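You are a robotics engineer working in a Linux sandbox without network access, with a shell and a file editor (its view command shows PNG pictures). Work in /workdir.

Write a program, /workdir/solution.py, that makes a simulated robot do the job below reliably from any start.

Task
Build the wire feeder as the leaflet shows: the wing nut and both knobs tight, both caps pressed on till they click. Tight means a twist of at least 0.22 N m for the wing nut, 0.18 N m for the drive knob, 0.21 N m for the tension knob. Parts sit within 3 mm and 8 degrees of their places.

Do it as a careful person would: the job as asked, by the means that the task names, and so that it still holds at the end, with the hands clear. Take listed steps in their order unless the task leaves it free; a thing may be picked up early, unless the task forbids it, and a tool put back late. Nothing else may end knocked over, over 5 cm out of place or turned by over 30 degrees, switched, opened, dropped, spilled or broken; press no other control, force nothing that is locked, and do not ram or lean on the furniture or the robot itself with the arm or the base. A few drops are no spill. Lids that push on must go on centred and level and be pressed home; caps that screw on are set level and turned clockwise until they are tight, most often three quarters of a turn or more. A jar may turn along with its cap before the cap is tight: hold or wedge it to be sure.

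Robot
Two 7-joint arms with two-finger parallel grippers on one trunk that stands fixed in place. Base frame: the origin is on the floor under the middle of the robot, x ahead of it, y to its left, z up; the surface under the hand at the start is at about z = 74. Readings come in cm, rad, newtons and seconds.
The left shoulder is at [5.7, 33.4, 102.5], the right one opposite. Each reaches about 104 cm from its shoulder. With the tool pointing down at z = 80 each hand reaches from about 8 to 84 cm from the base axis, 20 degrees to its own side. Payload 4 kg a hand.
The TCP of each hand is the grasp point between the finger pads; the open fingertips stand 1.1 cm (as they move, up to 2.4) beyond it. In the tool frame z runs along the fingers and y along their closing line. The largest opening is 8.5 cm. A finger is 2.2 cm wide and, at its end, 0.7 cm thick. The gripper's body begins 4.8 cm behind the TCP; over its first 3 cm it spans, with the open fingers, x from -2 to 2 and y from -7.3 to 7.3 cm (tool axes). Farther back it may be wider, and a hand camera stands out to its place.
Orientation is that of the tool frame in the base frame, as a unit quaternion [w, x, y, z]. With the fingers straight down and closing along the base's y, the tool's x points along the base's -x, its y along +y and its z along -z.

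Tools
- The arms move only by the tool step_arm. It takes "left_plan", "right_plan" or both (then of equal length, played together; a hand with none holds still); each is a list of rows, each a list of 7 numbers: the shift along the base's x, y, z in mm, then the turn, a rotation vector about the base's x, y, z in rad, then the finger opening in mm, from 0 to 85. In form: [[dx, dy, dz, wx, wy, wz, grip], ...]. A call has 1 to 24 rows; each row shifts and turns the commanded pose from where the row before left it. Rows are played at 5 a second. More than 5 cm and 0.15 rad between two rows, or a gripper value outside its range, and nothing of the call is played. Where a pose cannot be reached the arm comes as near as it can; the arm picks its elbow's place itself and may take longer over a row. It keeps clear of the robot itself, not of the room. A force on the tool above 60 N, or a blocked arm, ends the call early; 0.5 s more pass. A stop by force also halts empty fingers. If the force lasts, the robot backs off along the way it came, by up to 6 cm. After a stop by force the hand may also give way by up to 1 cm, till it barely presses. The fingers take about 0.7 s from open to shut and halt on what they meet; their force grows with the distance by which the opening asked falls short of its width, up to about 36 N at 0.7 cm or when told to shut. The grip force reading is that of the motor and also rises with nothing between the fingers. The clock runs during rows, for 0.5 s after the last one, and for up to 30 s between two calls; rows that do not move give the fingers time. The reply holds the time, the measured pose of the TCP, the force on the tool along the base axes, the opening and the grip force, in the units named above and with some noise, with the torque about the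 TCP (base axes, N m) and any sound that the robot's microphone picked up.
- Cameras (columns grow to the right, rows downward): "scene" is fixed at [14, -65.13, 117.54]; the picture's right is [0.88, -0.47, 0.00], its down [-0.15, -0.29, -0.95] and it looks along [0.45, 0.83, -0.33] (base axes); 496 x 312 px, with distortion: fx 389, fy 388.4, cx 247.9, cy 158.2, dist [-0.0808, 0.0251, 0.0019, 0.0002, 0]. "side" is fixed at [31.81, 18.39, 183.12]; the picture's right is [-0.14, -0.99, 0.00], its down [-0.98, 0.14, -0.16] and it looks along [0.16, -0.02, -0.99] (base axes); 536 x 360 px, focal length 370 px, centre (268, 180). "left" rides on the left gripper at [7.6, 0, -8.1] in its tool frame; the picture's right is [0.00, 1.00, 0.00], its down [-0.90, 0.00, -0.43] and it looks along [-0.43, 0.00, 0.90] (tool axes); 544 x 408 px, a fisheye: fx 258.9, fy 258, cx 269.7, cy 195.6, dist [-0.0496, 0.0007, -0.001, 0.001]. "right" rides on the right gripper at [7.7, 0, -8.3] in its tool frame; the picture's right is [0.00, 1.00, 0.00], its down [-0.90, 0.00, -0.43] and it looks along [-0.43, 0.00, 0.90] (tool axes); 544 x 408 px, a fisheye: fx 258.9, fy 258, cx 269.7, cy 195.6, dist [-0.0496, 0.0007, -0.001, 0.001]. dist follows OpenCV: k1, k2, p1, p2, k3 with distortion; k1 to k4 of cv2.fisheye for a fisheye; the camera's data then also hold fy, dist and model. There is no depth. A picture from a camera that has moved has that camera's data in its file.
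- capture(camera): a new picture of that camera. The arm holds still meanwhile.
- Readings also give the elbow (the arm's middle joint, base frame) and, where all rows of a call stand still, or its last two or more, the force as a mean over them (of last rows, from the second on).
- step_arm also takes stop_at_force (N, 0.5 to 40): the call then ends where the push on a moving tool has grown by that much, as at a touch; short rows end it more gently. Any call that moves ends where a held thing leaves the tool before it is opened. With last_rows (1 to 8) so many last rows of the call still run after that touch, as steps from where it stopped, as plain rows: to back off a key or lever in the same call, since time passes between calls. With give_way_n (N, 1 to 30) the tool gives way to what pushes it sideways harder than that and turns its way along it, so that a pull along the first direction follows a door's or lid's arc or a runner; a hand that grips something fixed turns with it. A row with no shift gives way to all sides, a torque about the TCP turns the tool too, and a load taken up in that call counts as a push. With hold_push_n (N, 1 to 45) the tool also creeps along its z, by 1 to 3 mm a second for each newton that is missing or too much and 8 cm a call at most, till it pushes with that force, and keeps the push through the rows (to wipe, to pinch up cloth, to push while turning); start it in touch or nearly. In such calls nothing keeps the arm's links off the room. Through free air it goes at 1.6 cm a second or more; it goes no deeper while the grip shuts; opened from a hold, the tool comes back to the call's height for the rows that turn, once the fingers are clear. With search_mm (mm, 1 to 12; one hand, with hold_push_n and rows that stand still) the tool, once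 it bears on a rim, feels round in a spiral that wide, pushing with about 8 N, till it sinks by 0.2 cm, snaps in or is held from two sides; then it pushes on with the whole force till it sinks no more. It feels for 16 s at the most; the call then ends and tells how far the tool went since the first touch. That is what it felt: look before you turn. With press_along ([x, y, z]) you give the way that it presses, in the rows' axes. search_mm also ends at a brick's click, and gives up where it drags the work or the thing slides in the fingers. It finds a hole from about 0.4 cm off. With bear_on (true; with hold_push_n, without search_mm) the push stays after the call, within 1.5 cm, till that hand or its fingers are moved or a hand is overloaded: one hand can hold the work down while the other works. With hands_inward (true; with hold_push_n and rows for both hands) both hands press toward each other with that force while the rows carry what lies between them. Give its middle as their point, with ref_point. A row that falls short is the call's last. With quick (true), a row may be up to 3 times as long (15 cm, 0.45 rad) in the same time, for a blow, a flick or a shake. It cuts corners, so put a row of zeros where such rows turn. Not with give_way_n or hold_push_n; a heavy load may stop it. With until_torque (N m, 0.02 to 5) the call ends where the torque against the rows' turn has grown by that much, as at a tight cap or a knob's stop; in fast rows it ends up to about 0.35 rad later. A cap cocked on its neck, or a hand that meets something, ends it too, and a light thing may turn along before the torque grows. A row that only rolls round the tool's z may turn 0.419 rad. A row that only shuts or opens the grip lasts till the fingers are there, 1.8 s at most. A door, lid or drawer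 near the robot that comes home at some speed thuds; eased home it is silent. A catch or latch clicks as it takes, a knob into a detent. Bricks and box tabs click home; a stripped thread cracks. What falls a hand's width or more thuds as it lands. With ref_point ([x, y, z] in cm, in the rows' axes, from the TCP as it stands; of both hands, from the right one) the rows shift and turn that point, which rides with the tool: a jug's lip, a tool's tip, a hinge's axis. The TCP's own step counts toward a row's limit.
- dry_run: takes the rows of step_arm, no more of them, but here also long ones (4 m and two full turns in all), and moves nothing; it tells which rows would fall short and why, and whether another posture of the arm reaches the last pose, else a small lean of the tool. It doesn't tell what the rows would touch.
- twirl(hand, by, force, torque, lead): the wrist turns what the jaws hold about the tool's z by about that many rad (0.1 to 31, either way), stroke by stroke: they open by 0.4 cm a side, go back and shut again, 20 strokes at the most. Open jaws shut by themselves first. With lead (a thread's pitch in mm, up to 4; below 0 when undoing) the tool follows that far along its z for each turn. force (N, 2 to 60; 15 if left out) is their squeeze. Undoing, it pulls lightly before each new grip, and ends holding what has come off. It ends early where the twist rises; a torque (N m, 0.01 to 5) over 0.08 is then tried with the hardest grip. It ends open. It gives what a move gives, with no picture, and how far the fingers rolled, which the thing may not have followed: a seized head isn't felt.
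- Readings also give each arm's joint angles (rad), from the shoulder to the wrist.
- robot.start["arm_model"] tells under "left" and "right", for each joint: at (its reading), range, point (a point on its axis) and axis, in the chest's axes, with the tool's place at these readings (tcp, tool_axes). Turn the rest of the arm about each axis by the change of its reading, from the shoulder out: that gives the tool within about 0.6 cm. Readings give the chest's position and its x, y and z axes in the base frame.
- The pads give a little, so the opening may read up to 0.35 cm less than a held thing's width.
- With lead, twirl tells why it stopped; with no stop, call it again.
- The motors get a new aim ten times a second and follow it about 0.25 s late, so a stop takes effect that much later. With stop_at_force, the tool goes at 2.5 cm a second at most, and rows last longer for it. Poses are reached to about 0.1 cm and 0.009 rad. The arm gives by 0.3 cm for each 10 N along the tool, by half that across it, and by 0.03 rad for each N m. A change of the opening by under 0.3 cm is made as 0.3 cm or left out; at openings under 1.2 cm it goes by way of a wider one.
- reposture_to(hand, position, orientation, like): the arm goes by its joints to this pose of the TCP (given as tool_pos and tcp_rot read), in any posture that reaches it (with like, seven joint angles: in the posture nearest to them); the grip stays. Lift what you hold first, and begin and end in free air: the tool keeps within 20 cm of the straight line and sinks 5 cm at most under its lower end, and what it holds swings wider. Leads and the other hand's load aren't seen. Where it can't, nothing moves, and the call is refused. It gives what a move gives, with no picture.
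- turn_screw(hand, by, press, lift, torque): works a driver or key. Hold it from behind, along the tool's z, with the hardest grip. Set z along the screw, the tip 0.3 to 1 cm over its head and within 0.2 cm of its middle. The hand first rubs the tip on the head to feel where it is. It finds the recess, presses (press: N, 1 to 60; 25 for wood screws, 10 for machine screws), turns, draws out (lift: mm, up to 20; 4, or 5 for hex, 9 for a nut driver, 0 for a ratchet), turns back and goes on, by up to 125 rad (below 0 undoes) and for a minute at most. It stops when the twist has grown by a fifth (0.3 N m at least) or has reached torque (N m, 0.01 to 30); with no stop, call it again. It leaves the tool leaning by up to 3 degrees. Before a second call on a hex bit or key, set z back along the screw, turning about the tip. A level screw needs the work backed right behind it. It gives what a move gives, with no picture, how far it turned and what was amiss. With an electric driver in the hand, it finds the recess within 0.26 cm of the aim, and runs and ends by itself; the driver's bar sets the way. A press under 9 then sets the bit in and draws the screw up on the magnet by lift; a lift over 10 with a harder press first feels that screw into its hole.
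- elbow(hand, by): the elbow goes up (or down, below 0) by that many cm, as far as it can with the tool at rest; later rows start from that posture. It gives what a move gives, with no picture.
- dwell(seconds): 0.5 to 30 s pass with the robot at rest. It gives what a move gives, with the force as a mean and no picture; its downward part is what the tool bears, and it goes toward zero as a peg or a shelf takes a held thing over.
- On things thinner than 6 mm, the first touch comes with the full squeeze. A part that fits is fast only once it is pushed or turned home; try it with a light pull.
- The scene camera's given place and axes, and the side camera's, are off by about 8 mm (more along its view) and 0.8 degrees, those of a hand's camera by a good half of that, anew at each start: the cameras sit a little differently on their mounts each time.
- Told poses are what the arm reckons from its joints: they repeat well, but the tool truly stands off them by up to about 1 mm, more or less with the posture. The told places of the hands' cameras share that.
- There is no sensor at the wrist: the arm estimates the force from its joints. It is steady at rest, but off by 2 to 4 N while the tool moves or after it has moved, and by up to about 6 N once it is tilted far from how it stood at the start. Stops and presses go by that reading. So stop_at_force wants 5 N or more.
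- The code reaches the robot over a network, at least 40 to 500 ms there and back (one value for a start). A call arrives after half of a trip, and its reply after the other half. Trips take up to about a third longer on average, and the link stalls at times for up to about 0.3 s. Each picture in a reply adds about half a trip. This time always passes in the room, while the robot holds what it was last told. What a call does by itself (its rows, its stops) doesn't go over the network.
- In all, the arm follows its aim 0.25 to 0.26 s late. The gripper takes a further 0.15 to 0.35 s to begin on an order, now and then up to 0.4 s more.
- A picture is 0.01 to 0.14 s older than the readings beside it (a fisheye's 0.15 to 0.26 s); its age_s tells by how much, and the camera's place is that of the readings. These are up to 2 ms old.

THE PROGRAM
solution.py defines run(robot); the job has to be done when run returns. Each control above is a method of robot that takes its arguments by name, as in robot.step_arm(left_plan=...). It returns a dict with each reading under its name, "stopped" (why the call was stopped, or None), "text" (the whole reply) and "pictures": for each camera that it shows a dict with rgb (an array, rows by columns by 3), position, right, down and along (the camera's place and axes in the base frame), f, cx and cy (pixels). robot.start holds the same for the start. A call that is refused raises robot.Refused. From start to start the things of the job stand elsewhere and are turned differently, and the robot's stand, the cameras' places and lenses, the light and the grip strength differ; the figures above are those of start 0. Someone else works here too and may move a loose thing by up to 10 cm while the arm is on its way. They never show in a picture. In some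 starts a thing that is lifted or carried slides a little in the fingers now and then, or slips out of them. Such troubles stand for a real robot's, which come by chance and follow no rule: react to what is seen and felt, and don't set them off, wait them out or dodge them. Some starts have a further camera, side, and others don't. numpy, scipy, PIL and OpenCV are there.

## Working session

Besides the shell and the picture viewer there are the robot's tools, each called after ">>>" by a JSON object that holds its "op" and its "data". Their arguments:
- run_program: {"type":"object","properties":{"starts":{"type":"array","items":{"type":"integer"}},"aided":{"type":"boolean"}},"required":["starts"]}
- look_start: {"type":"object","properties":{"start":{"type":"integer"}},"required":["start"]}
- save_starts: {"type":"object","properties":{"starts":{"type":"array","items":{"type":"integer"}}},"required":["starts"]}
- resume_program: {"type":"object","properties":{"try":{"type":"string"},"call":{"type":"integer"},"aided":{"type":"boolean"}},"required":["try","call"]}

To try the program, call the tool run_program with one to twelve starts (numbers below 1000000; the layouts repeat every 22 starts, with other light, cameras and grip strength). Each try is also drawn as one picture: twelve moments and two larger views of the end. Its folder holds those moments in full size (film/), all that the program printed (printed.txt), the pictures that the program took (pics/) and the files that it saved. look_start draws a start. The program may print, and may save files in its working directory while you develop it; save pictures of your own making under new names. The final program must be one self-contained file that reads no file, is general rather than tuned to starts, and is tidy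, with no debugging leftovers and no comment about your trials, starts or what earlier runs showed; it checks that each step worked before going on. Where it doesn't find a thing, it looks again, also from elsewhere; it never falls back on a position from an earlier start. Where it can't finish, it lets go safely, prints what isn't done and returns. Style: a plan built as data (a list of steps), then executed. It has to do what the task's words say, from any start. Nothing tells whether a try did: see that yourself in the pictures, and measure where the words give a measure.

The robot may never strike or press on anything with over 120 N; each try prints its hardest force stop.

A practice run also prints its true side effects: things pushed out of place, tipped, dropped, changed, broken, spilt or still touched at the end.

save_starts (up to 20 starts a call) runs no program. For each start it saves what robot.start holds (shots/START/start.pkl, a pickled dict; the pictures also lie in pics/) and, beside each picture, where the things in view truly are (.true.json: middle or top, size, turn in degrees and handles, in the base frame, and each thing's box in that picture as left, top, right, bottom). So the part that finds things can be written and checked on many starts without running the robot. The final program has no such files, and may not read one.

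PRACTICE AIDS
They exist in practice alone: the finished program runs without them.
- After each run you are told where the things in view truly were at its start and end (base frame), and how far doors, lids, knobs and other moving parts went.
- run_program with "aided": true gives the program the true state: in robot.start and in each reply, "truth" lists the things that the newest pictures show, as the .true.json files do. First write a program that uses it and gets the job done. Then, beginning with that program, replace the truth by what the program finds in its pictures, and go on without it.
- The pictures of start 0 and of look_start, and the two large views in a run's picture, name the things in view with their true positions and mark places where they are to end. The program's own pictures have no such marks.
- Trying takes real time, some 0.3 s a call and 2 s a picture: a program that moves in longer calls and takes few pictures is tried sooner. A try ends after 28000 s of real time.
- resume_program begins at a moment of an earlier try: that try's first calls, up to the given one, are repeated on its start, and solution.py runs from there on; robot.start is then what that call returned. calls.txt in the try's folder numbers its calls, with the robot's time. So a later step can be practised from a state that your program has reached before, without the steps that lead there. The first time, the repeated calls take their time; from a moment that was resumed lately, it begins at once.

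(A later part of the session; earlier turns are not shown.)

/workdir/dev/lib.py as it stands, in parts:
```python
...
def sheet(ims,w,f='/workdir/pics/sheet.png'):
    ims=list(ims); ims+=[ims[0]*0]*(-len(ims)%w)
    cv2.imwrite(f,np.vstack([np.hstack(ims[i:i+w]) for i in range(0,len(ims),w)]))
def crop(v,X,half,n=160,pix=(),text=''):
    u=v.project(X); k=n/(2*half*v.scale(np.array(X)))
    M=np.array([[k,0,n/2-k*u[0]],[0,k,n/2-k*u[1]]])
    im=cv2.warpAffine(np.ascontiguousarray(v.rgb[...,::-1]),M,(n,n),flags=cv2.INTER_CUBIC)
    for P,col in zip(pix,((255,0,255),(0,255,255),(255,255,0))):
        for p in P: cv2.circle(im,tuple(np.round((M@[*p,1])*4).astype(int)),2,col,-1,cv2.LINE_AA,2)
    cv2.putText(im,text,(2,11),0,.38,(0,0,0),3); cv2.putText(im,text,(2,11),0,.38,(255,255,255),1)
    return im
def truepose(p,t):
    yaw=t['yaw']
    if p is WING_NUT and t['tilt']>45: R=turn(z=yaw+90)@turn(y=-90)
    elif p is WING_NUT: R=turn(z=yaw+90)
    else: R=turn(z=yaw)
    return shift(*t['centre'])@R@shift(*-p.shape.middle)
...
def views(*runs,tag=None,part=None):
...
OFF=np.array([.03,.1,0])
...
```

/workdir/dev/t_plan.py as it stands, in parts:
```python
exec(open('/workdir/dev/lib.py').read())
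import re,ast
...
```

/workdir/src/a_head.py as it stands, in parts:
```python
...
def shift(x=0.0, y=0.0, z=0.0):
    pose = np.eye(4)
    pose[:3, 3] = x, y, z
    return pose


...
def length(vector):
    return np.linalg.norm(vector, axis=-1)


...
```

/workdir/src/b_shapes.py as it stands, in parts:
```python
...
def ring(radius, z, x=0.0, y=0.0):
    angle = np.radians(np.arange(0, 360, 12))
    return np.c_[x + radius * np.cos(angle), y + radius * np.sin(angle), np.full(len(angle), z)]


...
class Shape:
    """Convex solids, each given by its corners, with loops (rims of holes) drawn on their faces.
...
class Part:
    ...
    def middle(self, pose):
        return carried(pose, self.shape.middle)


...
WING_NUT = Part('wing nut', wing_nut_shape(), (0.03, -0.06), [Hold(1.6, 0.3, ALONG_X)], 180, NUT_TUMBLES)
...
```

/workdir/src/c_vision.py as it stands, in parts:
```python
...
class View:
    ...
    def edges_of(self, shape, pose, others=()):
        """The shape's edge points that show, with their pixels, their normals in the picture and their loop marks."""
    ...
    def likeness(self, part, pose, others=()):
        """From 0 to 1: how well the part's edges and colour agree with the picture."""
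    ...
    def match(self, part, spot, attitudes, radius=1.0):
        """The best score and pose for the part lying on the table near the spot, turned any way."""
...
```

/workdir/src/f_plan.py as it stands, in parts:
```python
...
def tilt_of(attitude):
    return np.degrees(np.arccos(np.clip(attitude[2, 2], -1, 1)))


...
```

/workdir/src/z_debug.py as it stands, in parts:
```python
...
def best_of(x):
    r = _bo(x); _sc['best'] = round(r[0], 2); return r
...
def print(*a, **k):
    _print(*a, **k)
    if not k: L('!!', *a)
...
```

```bash
cd /workdir; cat > dev/log.sh <<'E'
#!/bin/bash
# log.sh RUN START [from pattern] [width]
sed -e 's/np.float64//g; s/array//g; s/step_arm //; s/stop_at_force/saf/; s/hold_push_n/push/; s/  */ /g; s/[()]//g' /workdir/runs/$1_start$2/log.txt | grep -vE 'dry:|saf|RAISED' | sed -n "/${3:-.}/,\$p" | cut -c1-${4:-170}
E
for s in 0 16; do dev/log.sh 024 $s 'WING NUT' | head -24; echo; done;  dev/log.sh 024 1 'WING NUT' | grep -v until | head -50
```

```text
 246.2 #133 WING NUT plan 0.1s left stage cost 8.1 [ 67.62 38.63 76.69 220.26 20. ] [ 65.82 38.42 76.48 165. -57. ] 
 250.6 #135 locate True 0.59 [66.73 37.82 74.8 ] 90 -137 TRUE [66.9, 37.9, 74.8] yaw 132.0 tilt 90
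 258.0 #139 take True w 3.61
 271.2 #146 WING NUT plan 0.0s left final cost 5.0 [67.18 38.06 76.75 75. 0. ] [ 57.04 21.59 92.16 179.95 0. ] 
 277.6 #149 locate True 0.39 [67.3 38.46 75. ] 0 166 TRUE [67.2, 37.9, 75.0] yaw 75.0 tilt 0
 284.4 #154 held 0.42 [ 0.42, -0.01, -0. ], [67.21, 38.05, 75. ], 165.7 TRUE [67.2, 37.9, 75.1] yaw 75.0 tilt 0
 286.7 #156 take False w 2.99
 286.7 #157 WING NUT plan 0.0s left final cost 5.0 [67.3 38.46 76.75 75.69 0. ] [ 57.04 21.59 92.16 179.95 0. ] 
 289.1 #160 locate True 0.44 [67.29 38.37 75. ] 0 165 TRUE [67.2, 37.9, 75.0] yaw 75.0 tilt 0
 296.0 #165 held 0.42 [ 0.34, -0.01, -0. ], [67.22, 38.04, 75. ], 165.3 TRUE [67.2, 37.9, 75.1] yaw 75.0 tilt 0
 298.3 #167 take False w 2.99
 298.3 #168 WING NUT plan 0.0s left final cost 5.0 [67.29 38.37 76.75 75.34 0. ] [ 57.04 21.59 92.16 179.95 0. ] 
 300.4 #171 locate True 0.41 [67.33 38.43 75. ] 0 165 TRUE [67.2, 37.9, 75.0] yaw 75.0 tilt 0
 307.2 #176 held 0.42 [ 0.24, -0.05, -0. ], [67.31, 38.18, 75. ], 165.0 TRUE [67.2, 37.9, 75.1] yaw 75.0 tilt 0
 309.6 #178 take False w 2.99
 309.6 #179 WING NUT plan 0.0s left final cost 5.0 [67.33 38.43 76.75 75.02 0. ] [ 57.04 21.59 92.16 179.95 0. ] 
 311.6 #182 locate True 0.39 [67.33 38.12 75. ] 0 165 TRUE [67.2, 37.9, 75.0] yaw 75.0 tilt 0
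 318.4 #187 held 0.44 [-0.07, -0.08, -0. ], [67.43, 38.17, 75. ], 165.0 TRUE [67.3, 37.9, 75.1] yaw 75.0 tilt 0
 318.4 #187 take True w 1.67
 324.8 #191 held 0.3 [ 0.13, -0.85, -0. ], [57.23, 22.34, 91.82], -90.1 TRUE [57.4, 21.4, 91.9] yaw 156.0 tilt 0
 324.8 #191 !! the wing nut has shifted in the fingers
 340.9 #202 WING NUT plan 0.0s left final cost 5.0 [ 59.9 33. 76.75 240. 0. ] [ 57.04 21.59 92.16 179.95 0. ] 
 342.0 #204 locate False 0.37 [60.11 33.14 75. ] 0 -59 TRUE [60.1, 33.2, 75.0] yaw -144.0 tilt 0
 342.0 #205 WING NUT plan 0.0s left final cost 6.5 [ 60.11 33.14 76.75 210.91 0. ] [ 57.04 21.59 92.16 179.95 0. ] 

 311.5 #140 WING NUT plan 0.6s left stage cost 3.5 [ 86.95 18.8 76.69 143.82 -30. ] [ 64.54 32.34 76.7 150. -30. ] [ 61.9 33.87 76.42 150. -57. ]
 318.2 #142 locate True 0.61 [87.25 18.52 74.8 ] 90 145 TRUE [87.2, 18.5, 74.8] yaw 54.0 tilt 90
 326.8 #146 take True w 3.59
 347.0 #153 !! the wing nut got away between the fingers
 367.5 #164 WING NUT plan 0.1s left stage cost 7.3 [67.48 30.5 76.69 0. 20. ] [ 64.75 29.15 76.48 135. -57. ] 
 369.4 #166 !! the wing nut is not where it was
 439.2 #200 survey 12.3s [67.01 9.12 78.75] -90.07899163698417 missing []
 439.2 #200 found wing nut [69.61, 30.86, 75. ], 0 TRUE [69.6, 30.8, 75.0] yaw -89.0 tilt 0
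 458.2 #203 WING NUT plan 0.0s left final cost 5.9 [69.61 30.86 76.75 89.04 0. ] [ 67.02 16.62 92.05 179.92 0. ] 
 463.7 #205 !! the wing nut is not where it was
 536.6 #240 survey 9.8s [67.01 9.12 78.75] -90.07899163698417 missing []
 536.6 #240 found wing nut [75.99, 36.82, 75. ], 180 TRUE [76.0, 36.7, 75.0] yaw -81.0 tilt 0
 553.6 #243 WING NUT plan 0.3s left stage cost 4.0 [74.99 36.65 76.62 9.67 40. ] [ 61.77 35.06 76.46 195. -50. ] [ 61.72 35.05 76.42 195. -57. ]
 561.5 #246 !! the wing nut is not where it was
 632.2 #279 survey 10.9s [67.01 9.12 78.75] -90.07899163698417 missing []
 632.2 #279 found wing nut [75.99, 36.79, 75. ], 180 TRUE [76.0, 36.7, 75.0] yaw -81.0 tilt 0
 649.9 #282 WING NUT plan 0.2s left stage cost 4.0 [74.98 36.63 76.62 8.81 40. ] [ 61.77 35.06 76.46 195. -50. ] [ 61.72 35.05 76.42 195. -57. ]
 657.3 #285 !! the wing nut is not where it was
 727.6 #318 survey 11.8s [67.01 9.12 78.75] -90.07899163698417 missing []
 727.6 #318 found wing nut [76. , 36.83, 75. ], 180 TRUE [76.0, 36.7, 75.0] yaw -81.0 tilt 0
 746.3 #321 WING NUT plan 0.2s left stage cost 4.0 [75. 36.66 76.62 9.42 40. ] [ 57.02 30.5 76.46 180. -50. ] [ 56.97 30.5 76.42 180. -57. ]
 755.5 #325 !! the wing nut is not where it was
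 755.5 #325 !! Not done: wing nut, inlet guide, outlet guide, shaft spacer, drive roll, drive knob, pressure arm, pressure roller, pivot cap, roller cap, tension knob
 764.0 #327 END cpu 70

 235.3 #130 WING NUT plan 0.1s left stage cost 8.4 [ 44.82 11.55 76.47 116.27 -50. ] [44.17 6.74 76.98 60. 33. ] 
 240.9 #133 locate True 0.61 [45.54 9.88 74.8 ] 90 -67 TRUE [45.6, 9.9, 74.8] yaw -156.0 tilt 90
 240.9 #133 take False w 4.95
 240.9 #134 WING NUT plan 0.1s left stage cost 9.9 [ 44.87 11.43 76.46 113.45 -50. ] [44.18 6.75 76.97 60. 33. ] 
 242.7 #136 locate True 0.6 [45.51 9.9 74.8 ] 90 -66 TRUE [45.6, 9.9, 74.8] yaw -156.0 tilt 90
 249.6 #140 take True w 3.6
 263.0 #147 WING NUT plan 0.0s left final cost 4.7 [ 44.84 7.89 76.75 150. 0. ] [ 56.99 21.7 92.04 180.09 0. ] 
 270.0 #150 locate True 0.37 [44.46 8.17 75. ] 0 -120 TRUE [44.8, 7.8, 75.0] yaw 149.0 tilt 0
 276.5 #155 held 0.49 [ 0.47, -0.08, 0. ], [44.9, 8. , 75. ], -120.3 TRUE [44.8, 7.9, 75.1] yaw 149.0 tilt 0
 278.6 #157 take False w 2.95
 278.6 #158 WING NUT plan 0.0s left final cost 4.7 [ 44.46 8.17 76.75 149.73 0. ] [ 56.99 21.7 92.04 180.09 0. ] 
 280.4 #161 locate True 0.38 [44.93 8.02 75. ] 0 -121 TRUE [44.8, 7.8, 75.0] yaw 149.0 tilt 0
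 286.8 #166 held 0.54 [-0.06, -0.03, -0. ], [44.89, 8.08, 75. ], -120.9 TRUE [44.9, 8.0, 75.1] yaw 149.0 tilt 1
 286.8 #166 take True w 1.68
 292.9 #170 held 0.54 [ 0.05, -0.05, 0. ], [56.97, 21.75, 91.62], -89.9 TRUE [57.0, 21.6, 91.7] yaw -180.0 tilt 1
 293.9 #171 aim plate [-0. -0.01 0. 0.11] [ 57. 21.61 92.1 179.99 -0.11] at [-0.01 -0.01 1. -0.1 0.11] part [56.96 21.67 91.29]
 295.5 #172 inserted [-0.02 -0.03 0.01 -0.1 -0. ]
 298.9 #174 turnings ['left', 0, np.int6430, np.int64250]
 301.1 #176 on_pin 0.47 [56.96, 21.71, 90.31], -90 [-0.02 0.01 0. -0.04] TRUE [57.0, 21.5, 90.4] yaw -180.0 tilt 0
 311.5 #182 roll 180 to 30 False 1.68 turns 0.0 [57.0, 21.5, 90.3], 30.0
 322.0 #188 roll 210 to 30 False 1.68 turns 0.4 [57.0, 21.5, 90.3], -150.0
 332.4 #195 roll 210 to 30 False 1.68 turns 0.9 [57.0, 21.5, 90.2], 30.0
 342.4 #201 roll 209 to 30 False 1.68 turns 1.4 [57.0, 21.5, 90.1], -149.0
 353.2 #207 roll 209 to 30 False 1.68 turns 1.9 [57.0, 21.5, 90.1], 32.0
 364.0 #213 roll 210 to 30 False 1.68 turns 2.4 [57.0, 21.5, 90.0], -147.0
 374.4 #219 roll 210 to 30 False 1.68 turns 2.9 [57.0, 21.5, 90.0], 35.0
 384.7 #225 roll 210 to 30 False 1.68 turns 3.4 [57.0, 21.5, 89.9], -144.0
 395.2 #231 roll 210 to 30 False 1.55 turns 3.9 [57.0, 21.5, 89.8], 51.0
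 405.1 #237 roll 209 to 30 False 1.55 turns 4.4 [57.0, 21.5, 89.8], -128.0
 429.0 #246 roll 209 to 30 False 1.55 turns 4.9 [57.0, 21.5, 89.7], 53.0
 453.6 #255 roll 210 to 30 False 1.55 turns 5.4 [57.0, 21.5, 89.6], -127.0
 480.4 #263 roll 210 to 48 True 1.6 turns 5.9 [57.0, 21.5, 89.6], 75.0
 490.9 #269 roll 228 to 216 True 1.65 turns 6.4 [57.0, 21.5, 89.6], 63.0
 508.6 #276 roll 216 to 98 True 0.0 turns 6.4 [56.4, 22.4, 89.6], 44.0
 520.9 #287 !! the fingers did not get hold of the wing nut
 526.5 #292 turnings ['left', 0, np.int6430, np.int64250]
 533.5 #296 on_pin 0.19 False [-0.06 0.08 0. -0.49] TRUE [56.0, 23.5, 89.6] yaw 46.0 tilt 0
 533.5 #296 !! the wing nut does not show on its pin
 536.1 #298 turnings ['left', 0, np.int6430, np.int64250]
 538.0 #301 on_pin 0.18 False [-0. 0.1 0. -0.28] TRUE [56.0, 23.5, 89.6] yaw 46.0 tilt 0
 538.0 #301 !! the wing nut does not show on its pin
 540.4 #303 turnings ['left', 0, np.int6430, np.int64250]
 542.2 #306 on_pin 0.18 False [-0.04 0.04 0. -0.19] TRUE [56.0, 23.5, 89.6] yaw 46.0 tilt 0
 542.2 #306 !! the wing nut does not show on its pin
 545.0 #308 turnings ['left', 0, np.int6430, np.int64250]
 546.8 #311 on_pin 0.19 False [-0.01 0.04 0. 0.08] TRUE [56.0, 23.5, 89.6] yaw 46.0 tilt 0
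 546.8 #311 !! the wing nut does not show on its pin
 549.5 #313 turnings ['left', 0, np.int6430, np.int64250]
 551.5 #316 on_pin 0.17 False [-0.06 0. 0. 0.2 ] TRUE [56.0, 23.5, 89.6] yaw 46.0 tilt 0
 551.5 #316 !! the wing nut does not show on its pin
```

```bash
cd /workdir; for s in 1 2; do grep -n 'until_torque' runs/024_start$s/all.txt | tail -14 | sed 's/step_arm //; s/{.*}//; s/stopped in.*/STOP/; s/  */ /g' | cut -c1-150; echo; done; sed -n '/#26[3-9] /p;/#27[0-6] /p' runs/024_start1/all.txt | sed 's/step_arm //; s/{.*}//;  s/  */ /g' | cut -c1-200; dev/log.sh 024 2 'WING NUT' | grep -E 'roll -?[0-9]|!!' | tail -14
```

```text
180: 417.5 #242 [-0.05 -0. 0.05 0. -0. -1. ] 24 [57.02, 21.51, 91.39] F [2.5, -3.7, -0.3] T [0.0, -0.12, 0.07] w 1.55 41.9
181: 422.8 #243 [ 0. 0. 0. 0. 0. -1.04] 24 [56.94, 21.46, 91.37] F [2.9, -3.0, 0.0] T [-0.23, -0.02, 0.04] w 1.55 42.0
182: 428.2 #244 [ 0. 0. 0. 0. 0. -1.04] 24 [56.88, 21.51, 91.34] F [-0.9, -2.5, 0.2] T [-0.36, -0.12, 0.18] w 1.55 41.4
183: 429.0 #245 [ 0. 0. 0. 0. 0. -0.04] 1 [56.87, 21.52, 91.34] F [-0.8, -2.6, -0.2] T [-0.16, -0.06, 0.02] w 1.55 41.5
188: 441.9 #251 [ 0.13 -0.06 0.07 0. 0. -0.99] 24 [57.01, 21.51, 91.36] F [0.2, -2.1, -0.9] T [-0.19, 0.03, 0.06] w 1.55 41.6
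189: 447.2 #252 [ 0. 0. 0. -0. 0. -1.03] 24 [56.95, 21.49, 91.36] F [1.0, -2.0, 0.1] T [-0.21, -0.02, 0.0] w 1.55 41.9
190: 452.6 #253 [ 0. 0. 0. 0. 0. -1.03] 24 [56.91, 21.54, 91.33] F [-1.3, -3.2, -0.5] T [0.02, -0.08, 0.15] w 1.55 42.0
191: 453.6 #254 [ 0. 0. 0. 0. 0. -0.09] 2 [56.91, 21.54, 91.33] F [-1.7, -1.8, -0.9] T [-0.24, -0.13, 0.18] w 1.55 42.2
196: 468.2 #260 [ 0.13 -0.03 -0.15 0. 0. -0.99] 24 [57.04, 21.51, 91.35] F [1.4, -1.4, -1.2] T [-0.33, 0.02, 0.15] w 1.55 42.0
197: 473.7 #261 [ 0. 0. 0. -0. 0. -1.03] 24 [56.94, 21.51, 91.31] F [1.3, -3.2, -0.2] T [0.06, -0.05, 0.22] w 1.6 41.8
198: 480.4 #262 [ 0. 0. 0. 0. 0. -1.03] 24 [56.95, 21.57, 91.3] F [0.1, -0.6, -0.3] T [-0.14, -0.06, 0.21] w 1.6 41.6 STOP
203: 490.9 #268 [ 0.16 0.03 0.03 -0. 0. -0.99] 24 [56.98, 21.56, 91.28] F [-0.9, 1.0, -0.3] T [-0.35, -0.16, 0.4] w 1.65 41.8 STOP
208: 502.8 #274 [ 0.07 -0.18 0.12 -0. 0. -0.99] 24 [57.53, 21.65, 91.31] F [11.1, -4.1, -0.4] T [-0.51, -0.4, 0.74] w 2.48 41.9
209: 508.6 #275 [ 0. 0. 0. 0. 0. -1.04] 24 [57.1, 20.62, 91.36] F [0.9, -0.6, -1.4] T [-0.24, -0.14, 0.08] w 0.0 33.1 STOP

204: 577.7 #278 [-0.13 0.02 -0.09 -0. 0. -0.99] 24 [61.87, 21.54, 91.44] F [-0.8, 4.1, 1.2] T [0.07, 0.17, 0.1] w 1.55 36.4
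205: 583.5 #279 [ 0. 0. 0. 0. -0. -1.03] 24 [61.94, 21.6, 91.42] F [1.4, 3.9, 0.0] T [-0.04, 0.1, 0.12] w 1.55 37.0
206: 589.3 #280 [ 0. 0. 0. 0. 0. -1.03] 24 [62.04, 21.57, 91.42] F [1.9, 3.7, -0.5] T [0.04, 0.04, 0.04] w 1.55 36.8
207: 590.6 #281 [ 0. 0. 0. 0. 0. -0.09] 2 [62.04, 21.56, 91.42] F [2.9, 2.8, -0.5] T [0.03, 0.22, 0.0] w 1.55 36.7
212: 606.2 #287 [-0.01 0.11 -0.01 -0. 0. -0.99] 24 [61.84, 21.55, 91.37] F [-1.5, 2.3, 0.4] T [0.05, 0.02, 0.15] w 1.55 37.0
213: 611.9 #288 [ 0. 0. 0. 0. -0. -1.03] 24 [61.96, 21.64, 91.34] F [1.2, 2.7, 0.1] T [0.15, 0.09, 0.13] w 1.55 36.8
214: 617.6 #289 [ 0. 0. 0. 0. -0. -1.03] 24 [62.07, 21.57, 91.34] F [2.9, 2.4, 1.1] T [-0.03, -0.06, 0.04] w 1.55 36.5
215: 619.0 #290 [ 0. 0. 0. 0. 0. -0.09] 2 [62.06, 21.56, 91.34] F [3.6, 2.3, 0.7] T [-0.05, 0.04, 0.11] w 1.55 36.7
221: 636.5 #297 [-0.04 -0.07 -0.11 -0. 0. -1. ] 24 [61.87, 21.51, 91.32] F [-2.4, 3.2, 0.5] T [0.1, -0.09, 0.13] w 1.55 37.2
222: 643.8 #298 [ 0. 0. 0. -0. -0. -1.05] 24 [61.95, 21.56, 91.31] F [0.9, 3.3, 0.3] T [0.1, -0.14, 0.32] w 1.6 37.0
223: 652.5 #299 [ 0. 0. 0. -0. 0. -1.05] 24 [61.99, 21.51, 91.29] F [-0.2, 1.5, -0.5] T [-0.14, 0.1, 0.36] w 1.65 37.0 STOP
228: 665.9 #305 [-0.01 0.02 0.07 0. 0. -1. ] 24 [61.93, 21.43, 91.28] F [1.2, 2.8, 0.0] T [-0.07, 0.1, 0.44] w 1.65 37.0 STOP
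235: 680.5 #313 [ 0.02 -0.01 0.04 0. -0. -1. ] 24 [61.44, 21.62, 91.08] F [-10.9, 5.7, -0.2] T [0.32, 0.13, 0.69] w 2.48 37.0
236: 686.7 #314 [ 0. 0. 0. 0. 0. -1.04] 24 [62.2, 22.55, 91.28] F [-0.5, 3.3, -0.2] T [-0.02, 0.08, 0.12] w 0.0 27.1 STOP

 481.9 #264 [0. 0. 0. 0. 0. 0.] 1 [56.95, 21.57, 91.3] F [0.1, 0.0, -0.4] T [-0.14, -0.08, 0.1] w 4.8 0.1
 485.8 #265 [ 0.14 1.39 -0.39 0.01 -0. 3.21] 11 [56.92, 21.69, 91.24] F [-0.9, 1.0, -0.9] T [-0.29, -0.18, 0.05] w 4.8 0.0
 486.5 #266 [ 0. 0. 0. -0. -0. -0.07] 1 [56.91, 21.7, 91.25] F [-0.8, 1.9, -0.6] T [-0.25, -0.08, 0.02] w 4.8 0.1
 487.9 #267 [0. 0. 0. 0. 0. 0.] 1 [57.0, 21.58, 91.29] F [1.3, -0.5, -0.5] T [-0.15, -0.14, 0.32] w 1.6 42.0
 490.9 #268 [ 0.16 0.03 0.03 -0. 0. -0.99] 24 [56.98, 21.56, 91.28] F [-0.9, 1.0, -0.3] T [-0.35, -0.16, 0.4] w 1.65 41.8 stopped in row 8 (left hand): the torque grew by the amount asked; the command
 492.3 #270 [0. 0. 0. 0. 0. 0.] 1 [56.98, 21.56, 91.29] F [-0.3, 1.9, -0.5] T [-0.31, 0.02, 0.1] w 4.8 0.1
 493.3 #271 [-0.16 1.49 -0.19 0.01 0. 0.07] 2 [56.94, 21.79, 91.27] F [-0.2, 0.1, -0.8] T [-0.04, -0.15, 0.0] w 4.8 0.0
 494.1 #272 [ 0. 0. 0. -0. -0. -0.07] 1 [56.94, 21.77, 91.22] F [-1.2, 0.0, -0.3] T [-0.13, -0.38, 0.0] w 4.8 0.0
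 495.9 #273 [0. 0. 0. 0. 0. 0.] 1 [57.06, 21.64, 91.25] F [1.9, -1.7, -1.2] T [-0.32, -0.19, 0.34] w 1.65 41.3
 502.8 #274 [ 0.07 -0.18 0.12 -0. 0. -0.99] 24 [57.53, 21.65, 91.31] F [11.1, -4.1, -0.4] T [-0.51, -0.4, 0.74] w 2.48 41.9
 508.6 #275 [ 0. 0. 0. 0. 0. -1.04] 24 [57.1, 20.62, 91.36] F [0.9, -0.6, -1.4] T [-0.24, -0.14, 0.08] w 0.0 33.1 stopped in row 24 (left hand): the held thing left the tool; the commanded pose is now
 550.9 #267 roll 210 to 30 False 1.55 turns 3.9 [62.0, 21.5, 89.8], 53.0
 563.2 #273 roll 210 to 30 False 1.55 turns 4.4 [62.0, 21.5, 89.8], -127.0
 590.6 #282 roll 210 to 30 False 1.55 turns 4.9 [62.0, 21.5, 89.7], 53.0
 619.0 #291 roll 210 to 30 False 1.55 turns 5.4 [62.0, 21.5, 89.6], -127.0
 652.5 #300 roll 210 to 41 True 1.65 turns 5.9 [62.0, 21.5, 89.6], 69.0
 665.9 #306 roll 221 to 209 True 1.65 turns 6.4 [62.0, 21.5, 89.6], 58.0
 686.7 #315 roll 210 to 93 True 0.0 turns 6.4 [63.0, 20.8, 89.6], 38.0
 701.8 #325 !! the fingers did not get hold of the wing nut
 715.8 #333 !! the wing nut does not show on its pin
 730.6 #342 !! the fingers did not get hold of the wing nut
 733.2 #344 !! the left hand did not get to its place
 737.7 #348 !! the wing nut does not show on its pin
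 744.2 #353 !! the wing nut does not show on its pin
 744.2 #353 !! Not done: wing nut, inlet guide, outlet guide, shaft spacer, drive roll, drive knob, pressure arm, pressure roller, pivot cap, roller cap, tension knob
```

```bash
cd /workdir; cat > /tmp/t.py <<'E'
exec(open('/workdir/dev/lib.py').read())
p=WING_NUT; ims=[]
for d in views('024','023',part='wing nut',tag='locate take aim on_pin'):
    if d['t'] is None or d['t']['tilt']>20: continue
    v=d['v']; P=shift(*OFF)@truepose(p,d['t'])
    ims.append(crop(v,p.middle(P),2.6,210,[v.edges_of(p.shape,P)[1][::2]],d['run'][4:]+d['tag']))
print(len(ims)); sheet(ims[::2][:18],6)
E
python3 /tmp/t.py
```

```text
53
```

View /workdir/pics/sheet.png

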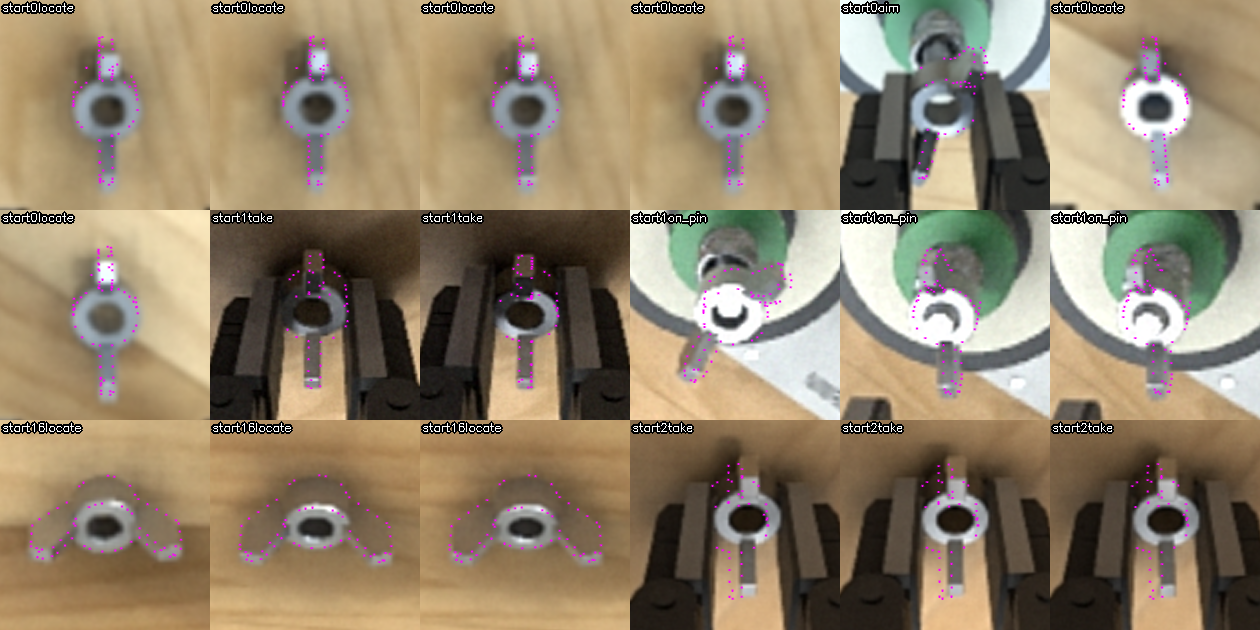

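```bash
cd /workdir; cat > /tmp/t.py <<'E'
exec(open('/workdir/dev/lib.py').read())
p=WING_NUT
V=[d for d in views('024','023','021',part='wing nut',tag='locate') if d['t']]
for bore in (None,0.4,0.44):
    if bore: p.shape=Shape(p.shape.solids,[ring(bore,1.1),ring(bore,0)[::-1]],0.1)
    o=[]
    for d in V:
        v=d['v']; c=np.array(d['t']['centre'])+OFF
        if length(p.middle(d['known'])-c)>2: continue
        r=[v.match(p,p.middle(d['known']),[a],1.5) for a in p.attitudes]
        s,P=best_of(r)
        o.append('%s t%d/%d s%.2f(%.2f) l%.2f e%.2f'%(d['run'][2:3]+d['run'][9:],d['t']['tilt'],tilt_of(P),s,sorted(x[0] for x in r)[-2],v.likeness(p,P),length((p.middle(P)-c)[:2])))
    print(bore,' | '.join(o[::1]),'\n')
E
python3 /tmp/t.py; dev/log.sh 024 2 'WING NUT' | head -12; sed -n '/#14[7-9] /p;/#15[0-9] /p' runs/024_start16/all.txt | sed 's/step_arm //;  s/  */ /g' | cut -c1-170
```

```text
None 40 t90/90 s0.59(0.47) l0.64 e0.27 | 40 t0/0 s0.39(0.29) l0.49 e0.47 | 40 t0/0 s0.44(0.35) l0.52 e0.38 | 40 t0/0 s0.41(0.34) l0.50 e0.44 | 40 t0/0 s0.39(0.34) l0.51 e0.16 | 40 t0/0 s0.37(0.27) l0.45 e0.16 | 40 t0/180 s0.36(0.34) l0.46 e0.05 | 40 t0/0 s0.24(0.19) l0.44 e0.11 | 40 t0/180 s0.31(0.27) l0.46 e0.33 | 41 t90/90 s0.61(0.57) l0.65 e0.15 | 41 t90/90 s0.60(0.57) l0.65 e0.16 | 41 t0/0 s0.37(0.32) l0.44 e0.46 | 41 t0/0 s0.38(0.34) l0.48 e0.16 | 416 t90/90 s0.61(0.58) l0.66 e0.08 | 416 t0/0 s0.20(0.16) l0.46 e0.03 | 416 t0/0 s0.15(0.13) l0.41 e0.03 | 416 t0/0 s0.14(0.13) l0.40 e0.03 | 416 t0/0 s0.18(0.15) l0.43 e0.05 | 42 t90/90 s0.49(0.41) l0.56 e0.28 | 42 t90/90 s0.49(0.40) l0.55 e0.26 | 42 t0/0 s0.39(0.34) l0.47 e0.38 | 42 t0/0 s0.40(0.33) l0.51 e0.30 | 42 t0/0 s0.40(0.32) l0.50 e0.32 | 42 t0/0 s0.37(0.31) l0.51 e0.24 | 30 t90/90 s0.58(0.45) l0.64 e0.15 | 30 t0/0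 s0.42(0.29) l0.52 e0.05 | 316 t90/90 s0.61(0.59) l0.66 e0.08 | 316 t0/0 s0.23(0.19) l0.46 e0.07 | 316 t0/0 s0.38(0.30) l0.51 e0.08 | 33 t90/90 s0.58(0.57) l0.64 e0.14 | 33 t0/0 s0.42(0.34) l0.52 e0.16 | 10 t90/90 s0.57(0.45) l0.62 e0.23 | 10 t0/0 s0.35(0.29) l0.51 e0.02 | 116 t90/90 s0.62(0.59) l0.66 e0.07 

0.4 40 t90/90 s0.52(0.45) l0.57 e0.26 | 40 t0/0 s0.53(0.43) l0.68 e0.14 | 40 t0/0 s0.56(0.46) l0.69 e0.08 | 40 t0/0 s0.53(0.46) l0.68 e0.13 | 40 t0/0 s0.54(0.48) l0.69 e0.16 | 40 t0/0 s0.53(0.43) l0.72 e0.08 | 40 t0/180 s0.49(0.48) l0.67 e0.35 | 40 t0/0 s0.36(0.26) l0.63 e0.13 | 40 t0/0 s0.45(0.44) l0.66 e0.06 | 41 t90/90 s0.60(0.58) l0.65 e0.22 | 41 t90/90 s0.53(0.51) l0.60 e0.21 | 41 t0/0 s0.54(0.49) l0.71 e0.05 | 41 t0/0 s0.57(0.51) l0.71 e0.16 | 416 t90/90 s0.69(0.67) l0.74 e0.07 | 416 t0/0 s0.29(0.25) l0.67 e0.03 | 416 t0/90 s0.25(0.24) l0.49 e1.29 | 416 t0/90 s0.26(0.24) l0.48 e1.18 | 416 t0/90 s0.26(0.25) l0.47 e1.21 | 42 t90/90 s0.51(0.42) l0.58 e0.27 | 42 t90/90 s0.48(0.40) l0.53 e0.28 | 42 t0/0 s0.52(0.44) l0.72 e0.30 | 42 t0/0 s0.51(0.44) l0.72 e0.33 | 42 t0/0 s0.51(0.43) l0.71 e0.28 | 42 t0/0 s0.54(0.45) l0.73 e0.25 | 30 t90/90 s0.53(0.47) l0.58 e0.16 | 30 t0/0 s0.55(0.44) l0.69 e0.04 | 316 t90/90 s0.66(0.66) l0.70 e0.05 | 316 t0/0 s0.33(0.29) l0.66 e0.08 | 316 t0/0 s0.52(0.42) l0.69 e0.08 | 33 t90/90 s0.58(0.57) l0.63 e0.13 | 33 t0/0 s0.58(0.49) l0.71 e0.15 | 10 t90/90 s0.47(0.41) l0.53 e0.22 | 10 t0/0 s0.49(0.43) l0.73 e0.02 | 116 t90/90 s0.69(0.69) l0.73 e0.01 

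0.44 40 t90/90 s0.52(0.46) l0.58 e0.25 | 40 t0/0 s0.53(0.43) l0.68 e0.13 | 40 t0/0 s0.56(0.46) l0.69 e0.06 | 40 t0/0 s0.53(0.45) l0.68 e0.12 | 40 t0/0 s0.53(0.47) l0.69 e0.15 | 40 t0/0 s0.53(0.42) l0.72 e0.06 | 40 t0/0 s0.48(0.43) l0.62 e0.12 | 40 t0/0 s0.38(0.25) l0.64 e0.10 | 40 t0/0 s0.44(0.44) l0.66 e0.05 | 41 t90/90 s0.60(0.59) l0.65 e0.22 | 41 t90/90 s0.53(0.52) l0.56 e0.16 | 41 t0/0 s0.55(0.48) l0.71 e0.06 | 41 t0/0 s0.56(0.50) l0.71 e0.16 | 416 t90/90 s0.69(0.67) l0.73 e0.05 | 416 t0/0 s0.29(0.25) l0.66 e0.04 | 416 t0/90 s0.24(0.24) l0.44 e1.12 | 416 t0/90 s0.23(0.23) l0.43 e1.11 | 416 t0/0 s0.25(0.25) l0.64 e0.03 | 42 t90/90 s0.50(0.43) l0.58 e0.27 | 42 t90/90 s0.49(0.41) l0.55 e0.27 | 42 t0/0 s0.52(0.43) l0.72 e0.30 | 42 t0/0 s0.51(0.44) l0.72 e0.33 | 42 t0/0 s0.51(0.45) l0.71 e0.28 | 42 t0/0 s0.53(0.46) l0.73 e0.25 | 30 t90/90 s0.54(0.48) l0.60 e0.14 | 30 t0/0 s0.55(0.45) l0.69 e0.04 | 316 t90/90 s0.66(0.66) l0.70 e0.04 | 316 t0/0 s0.33(0.30) l0.66 e0.08 | 316 t0/0 s0.52(0.43) l0.70 e0.09 | 33 t90/90 s0.58(0.56) l0.63 e0.13 | 33 t0/0 s0.58(0.48) l0.71 e0.15 | 10 t90/90 s0.53(0.47) l0.58 e0.23 | 10 t0/0 s0.49(0.42) l0.72 e0.02 | 116 t90/90 s0.69(0.68) l0.72 e0.01 

 295.1 #136 WING NUT plan 0.2s right stage cost 7.5 [ 43.31 14.87 76.7 -82.16 20. ] [ 42.18 12.18 76.49 -150. -57. ] 
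 304.3 #139 locate True 0.49 [43.43 14.04 74.8 ] 90 -83 TRUE [43.5, 14.2, 74.8] yaw -170.0 tilt 90
 304.3 #139 take False w 4.92
 315.6 #146 WING NUT plan 0.2s right stage cost 7.5 [ 43.33 14.95 76.69 -83.47 20. ] [ 42.19 12.18 76.48 -150. -57. ] 
 326.1 #149 locate True 0.49 [43.51 14.05 74.8 ] 90 -77 TRUE [43.5, 14.2, 74.8] yaw -170.0 tilt 90
 335.3 #153 take True w 3.65
 362.9 #163 WING NUT plan 0.1s left final cost 4.9 [ 43.41 12.89 76.75 120. 0. ] [ 61.9 21.39 92.05 179.95 0. ] 
 368.3 #165 locate True 0.39 [43.07 13.11 75. ] 0 -151 TRUE [43.4, 12.9, 75.0] yaw 119.0 tilt 0
 376.8 #170 held 0.52 [0.35, 0.06, 0. ], [43.18, 12.77, 75. ], -151.2 TRUE [43.3, 12.9, 75.1] yaw 119.0 tilt 0
 380.4 #172 take False w 3.0
 380.4 #173 WING NUT plan 0.0s left final cost 4.9 [ 43.07 13.11 76.75 118.78 0. ] [ 61.9 21.39 92.05 179.95 0. ] 
 383.2 #176 locate True 0.4 [43.03 13.02 75. ] 0 -151 TRUE [43.3, 12.9, 75.0] yaw 119.0 tilt 0
 328.4 #147 {} [ 0.05 0.36 50.67 -0. -0. -0. ] 3 [86.97, 18.68, 81.73] F [-0.1, -0.7, 0.4] T [0.1, 0.08, 0.15] w 3.59 37.7
 334.0 #148 {} [-224.39 136.49 0.18 0.04 -0.03 0.1 ] 24 [64.59, 32.43, 81.85] F [0.7, -1.2, -0.2] T [0.17, -0.01, 0.1] w 3.59 37.3
 335.0 #149 {} [ -0.13 -0.11 -10.48 -0. -0. -0. ] 1 [64.59, 32.34, 80.73] F [-0.4, -0.6, 2.4] T [0.03, 0.13, 0.33] w 3.59 38.4
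 338.9 #150 {'stop_at_force': 6} [ -0.13 0.16 -42.94 -0. -0. 0. ] 15 [64.56, 32.43, 76.77] F [-0.2, -0.9, 2.5] T [0.02, -0.11, 0.37] w 3.59 37.5
 340.6 #151 {} [0. 0. 0. 0. 0. 0.] 1 [64.57, 32.43, 76.77] F [0.1, -0.9, 2.0] T [0.01, -0.11, 0.37] w 3.88 0.1
 345.4 #152 {} [11.97 -7.43 -0.77 0.48 0.83 0. ] 20 [65.84, 31.6, 76.67] F [-0.7, 1.5, 0.2] T [-0.27, 0.09, -0.05] w 3.88 0.1
 347.0 #153 {} [0. 0. 0. 0. 0. 0.] 1 [65.94, 31.55, 77.04] F [-0.1, 1.6, 5.3] T [-0.42, 0.28, -0.18] w 2.49 38.0
 348.0 #154 {} [ 1.58 -1.11 8.54 -0. -0.01 0. ] 1 [65.93, 31.54, 77.62] F [0.1, 2.0, 7.0] T [-0.45, -0.06, -0.1] w 1.01 37.4
 349.5 #155 {} [-0.07 -0.07 49. -0. -0. 0. ] 3 [65.94, 31.51, 82.41] F [1.0, 1.1, -1.1] T [-0.17, 0.31, -0.07] w 1.01 37.4
 355.2 #156 {} [ 0.16 -8.68 2.7 -0.21 -0.37 -2.38] 24 [65.96, 30.75, 82.64] F [-0.6, 1.0, 0.8] T [-0.28, 0.01, 0.0] w 1.01 38.0
 357.3 #157 {} [11.74 -1.35 -2.56 0. -0.43 -0.24] 6 [67.09, 30.6, 82.44] F [-0.3, -0.5, 0.0] T [-0.2, -0.26, 0.2] w 1.01 38.0
 358.2 #158 {} [ 0.1 -0.22 -13.99 0. -0. 0. ] 1 [67.12, 30.54, 80.98] F [-0.1, 0.1, 2.2] T [-0.23, -0.03, 0.34] w 1.01 37.3
 361.7 #159 {'stop_at_force': 6} [ 0.01 -0.04 -42.77 0. -0. 0. ] 15 [67.15, 30.62, 77.62] F [-1.4, -1.4, 2.2] T [-0.03, -0.08, 0.19] w 1.01 37.1
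```

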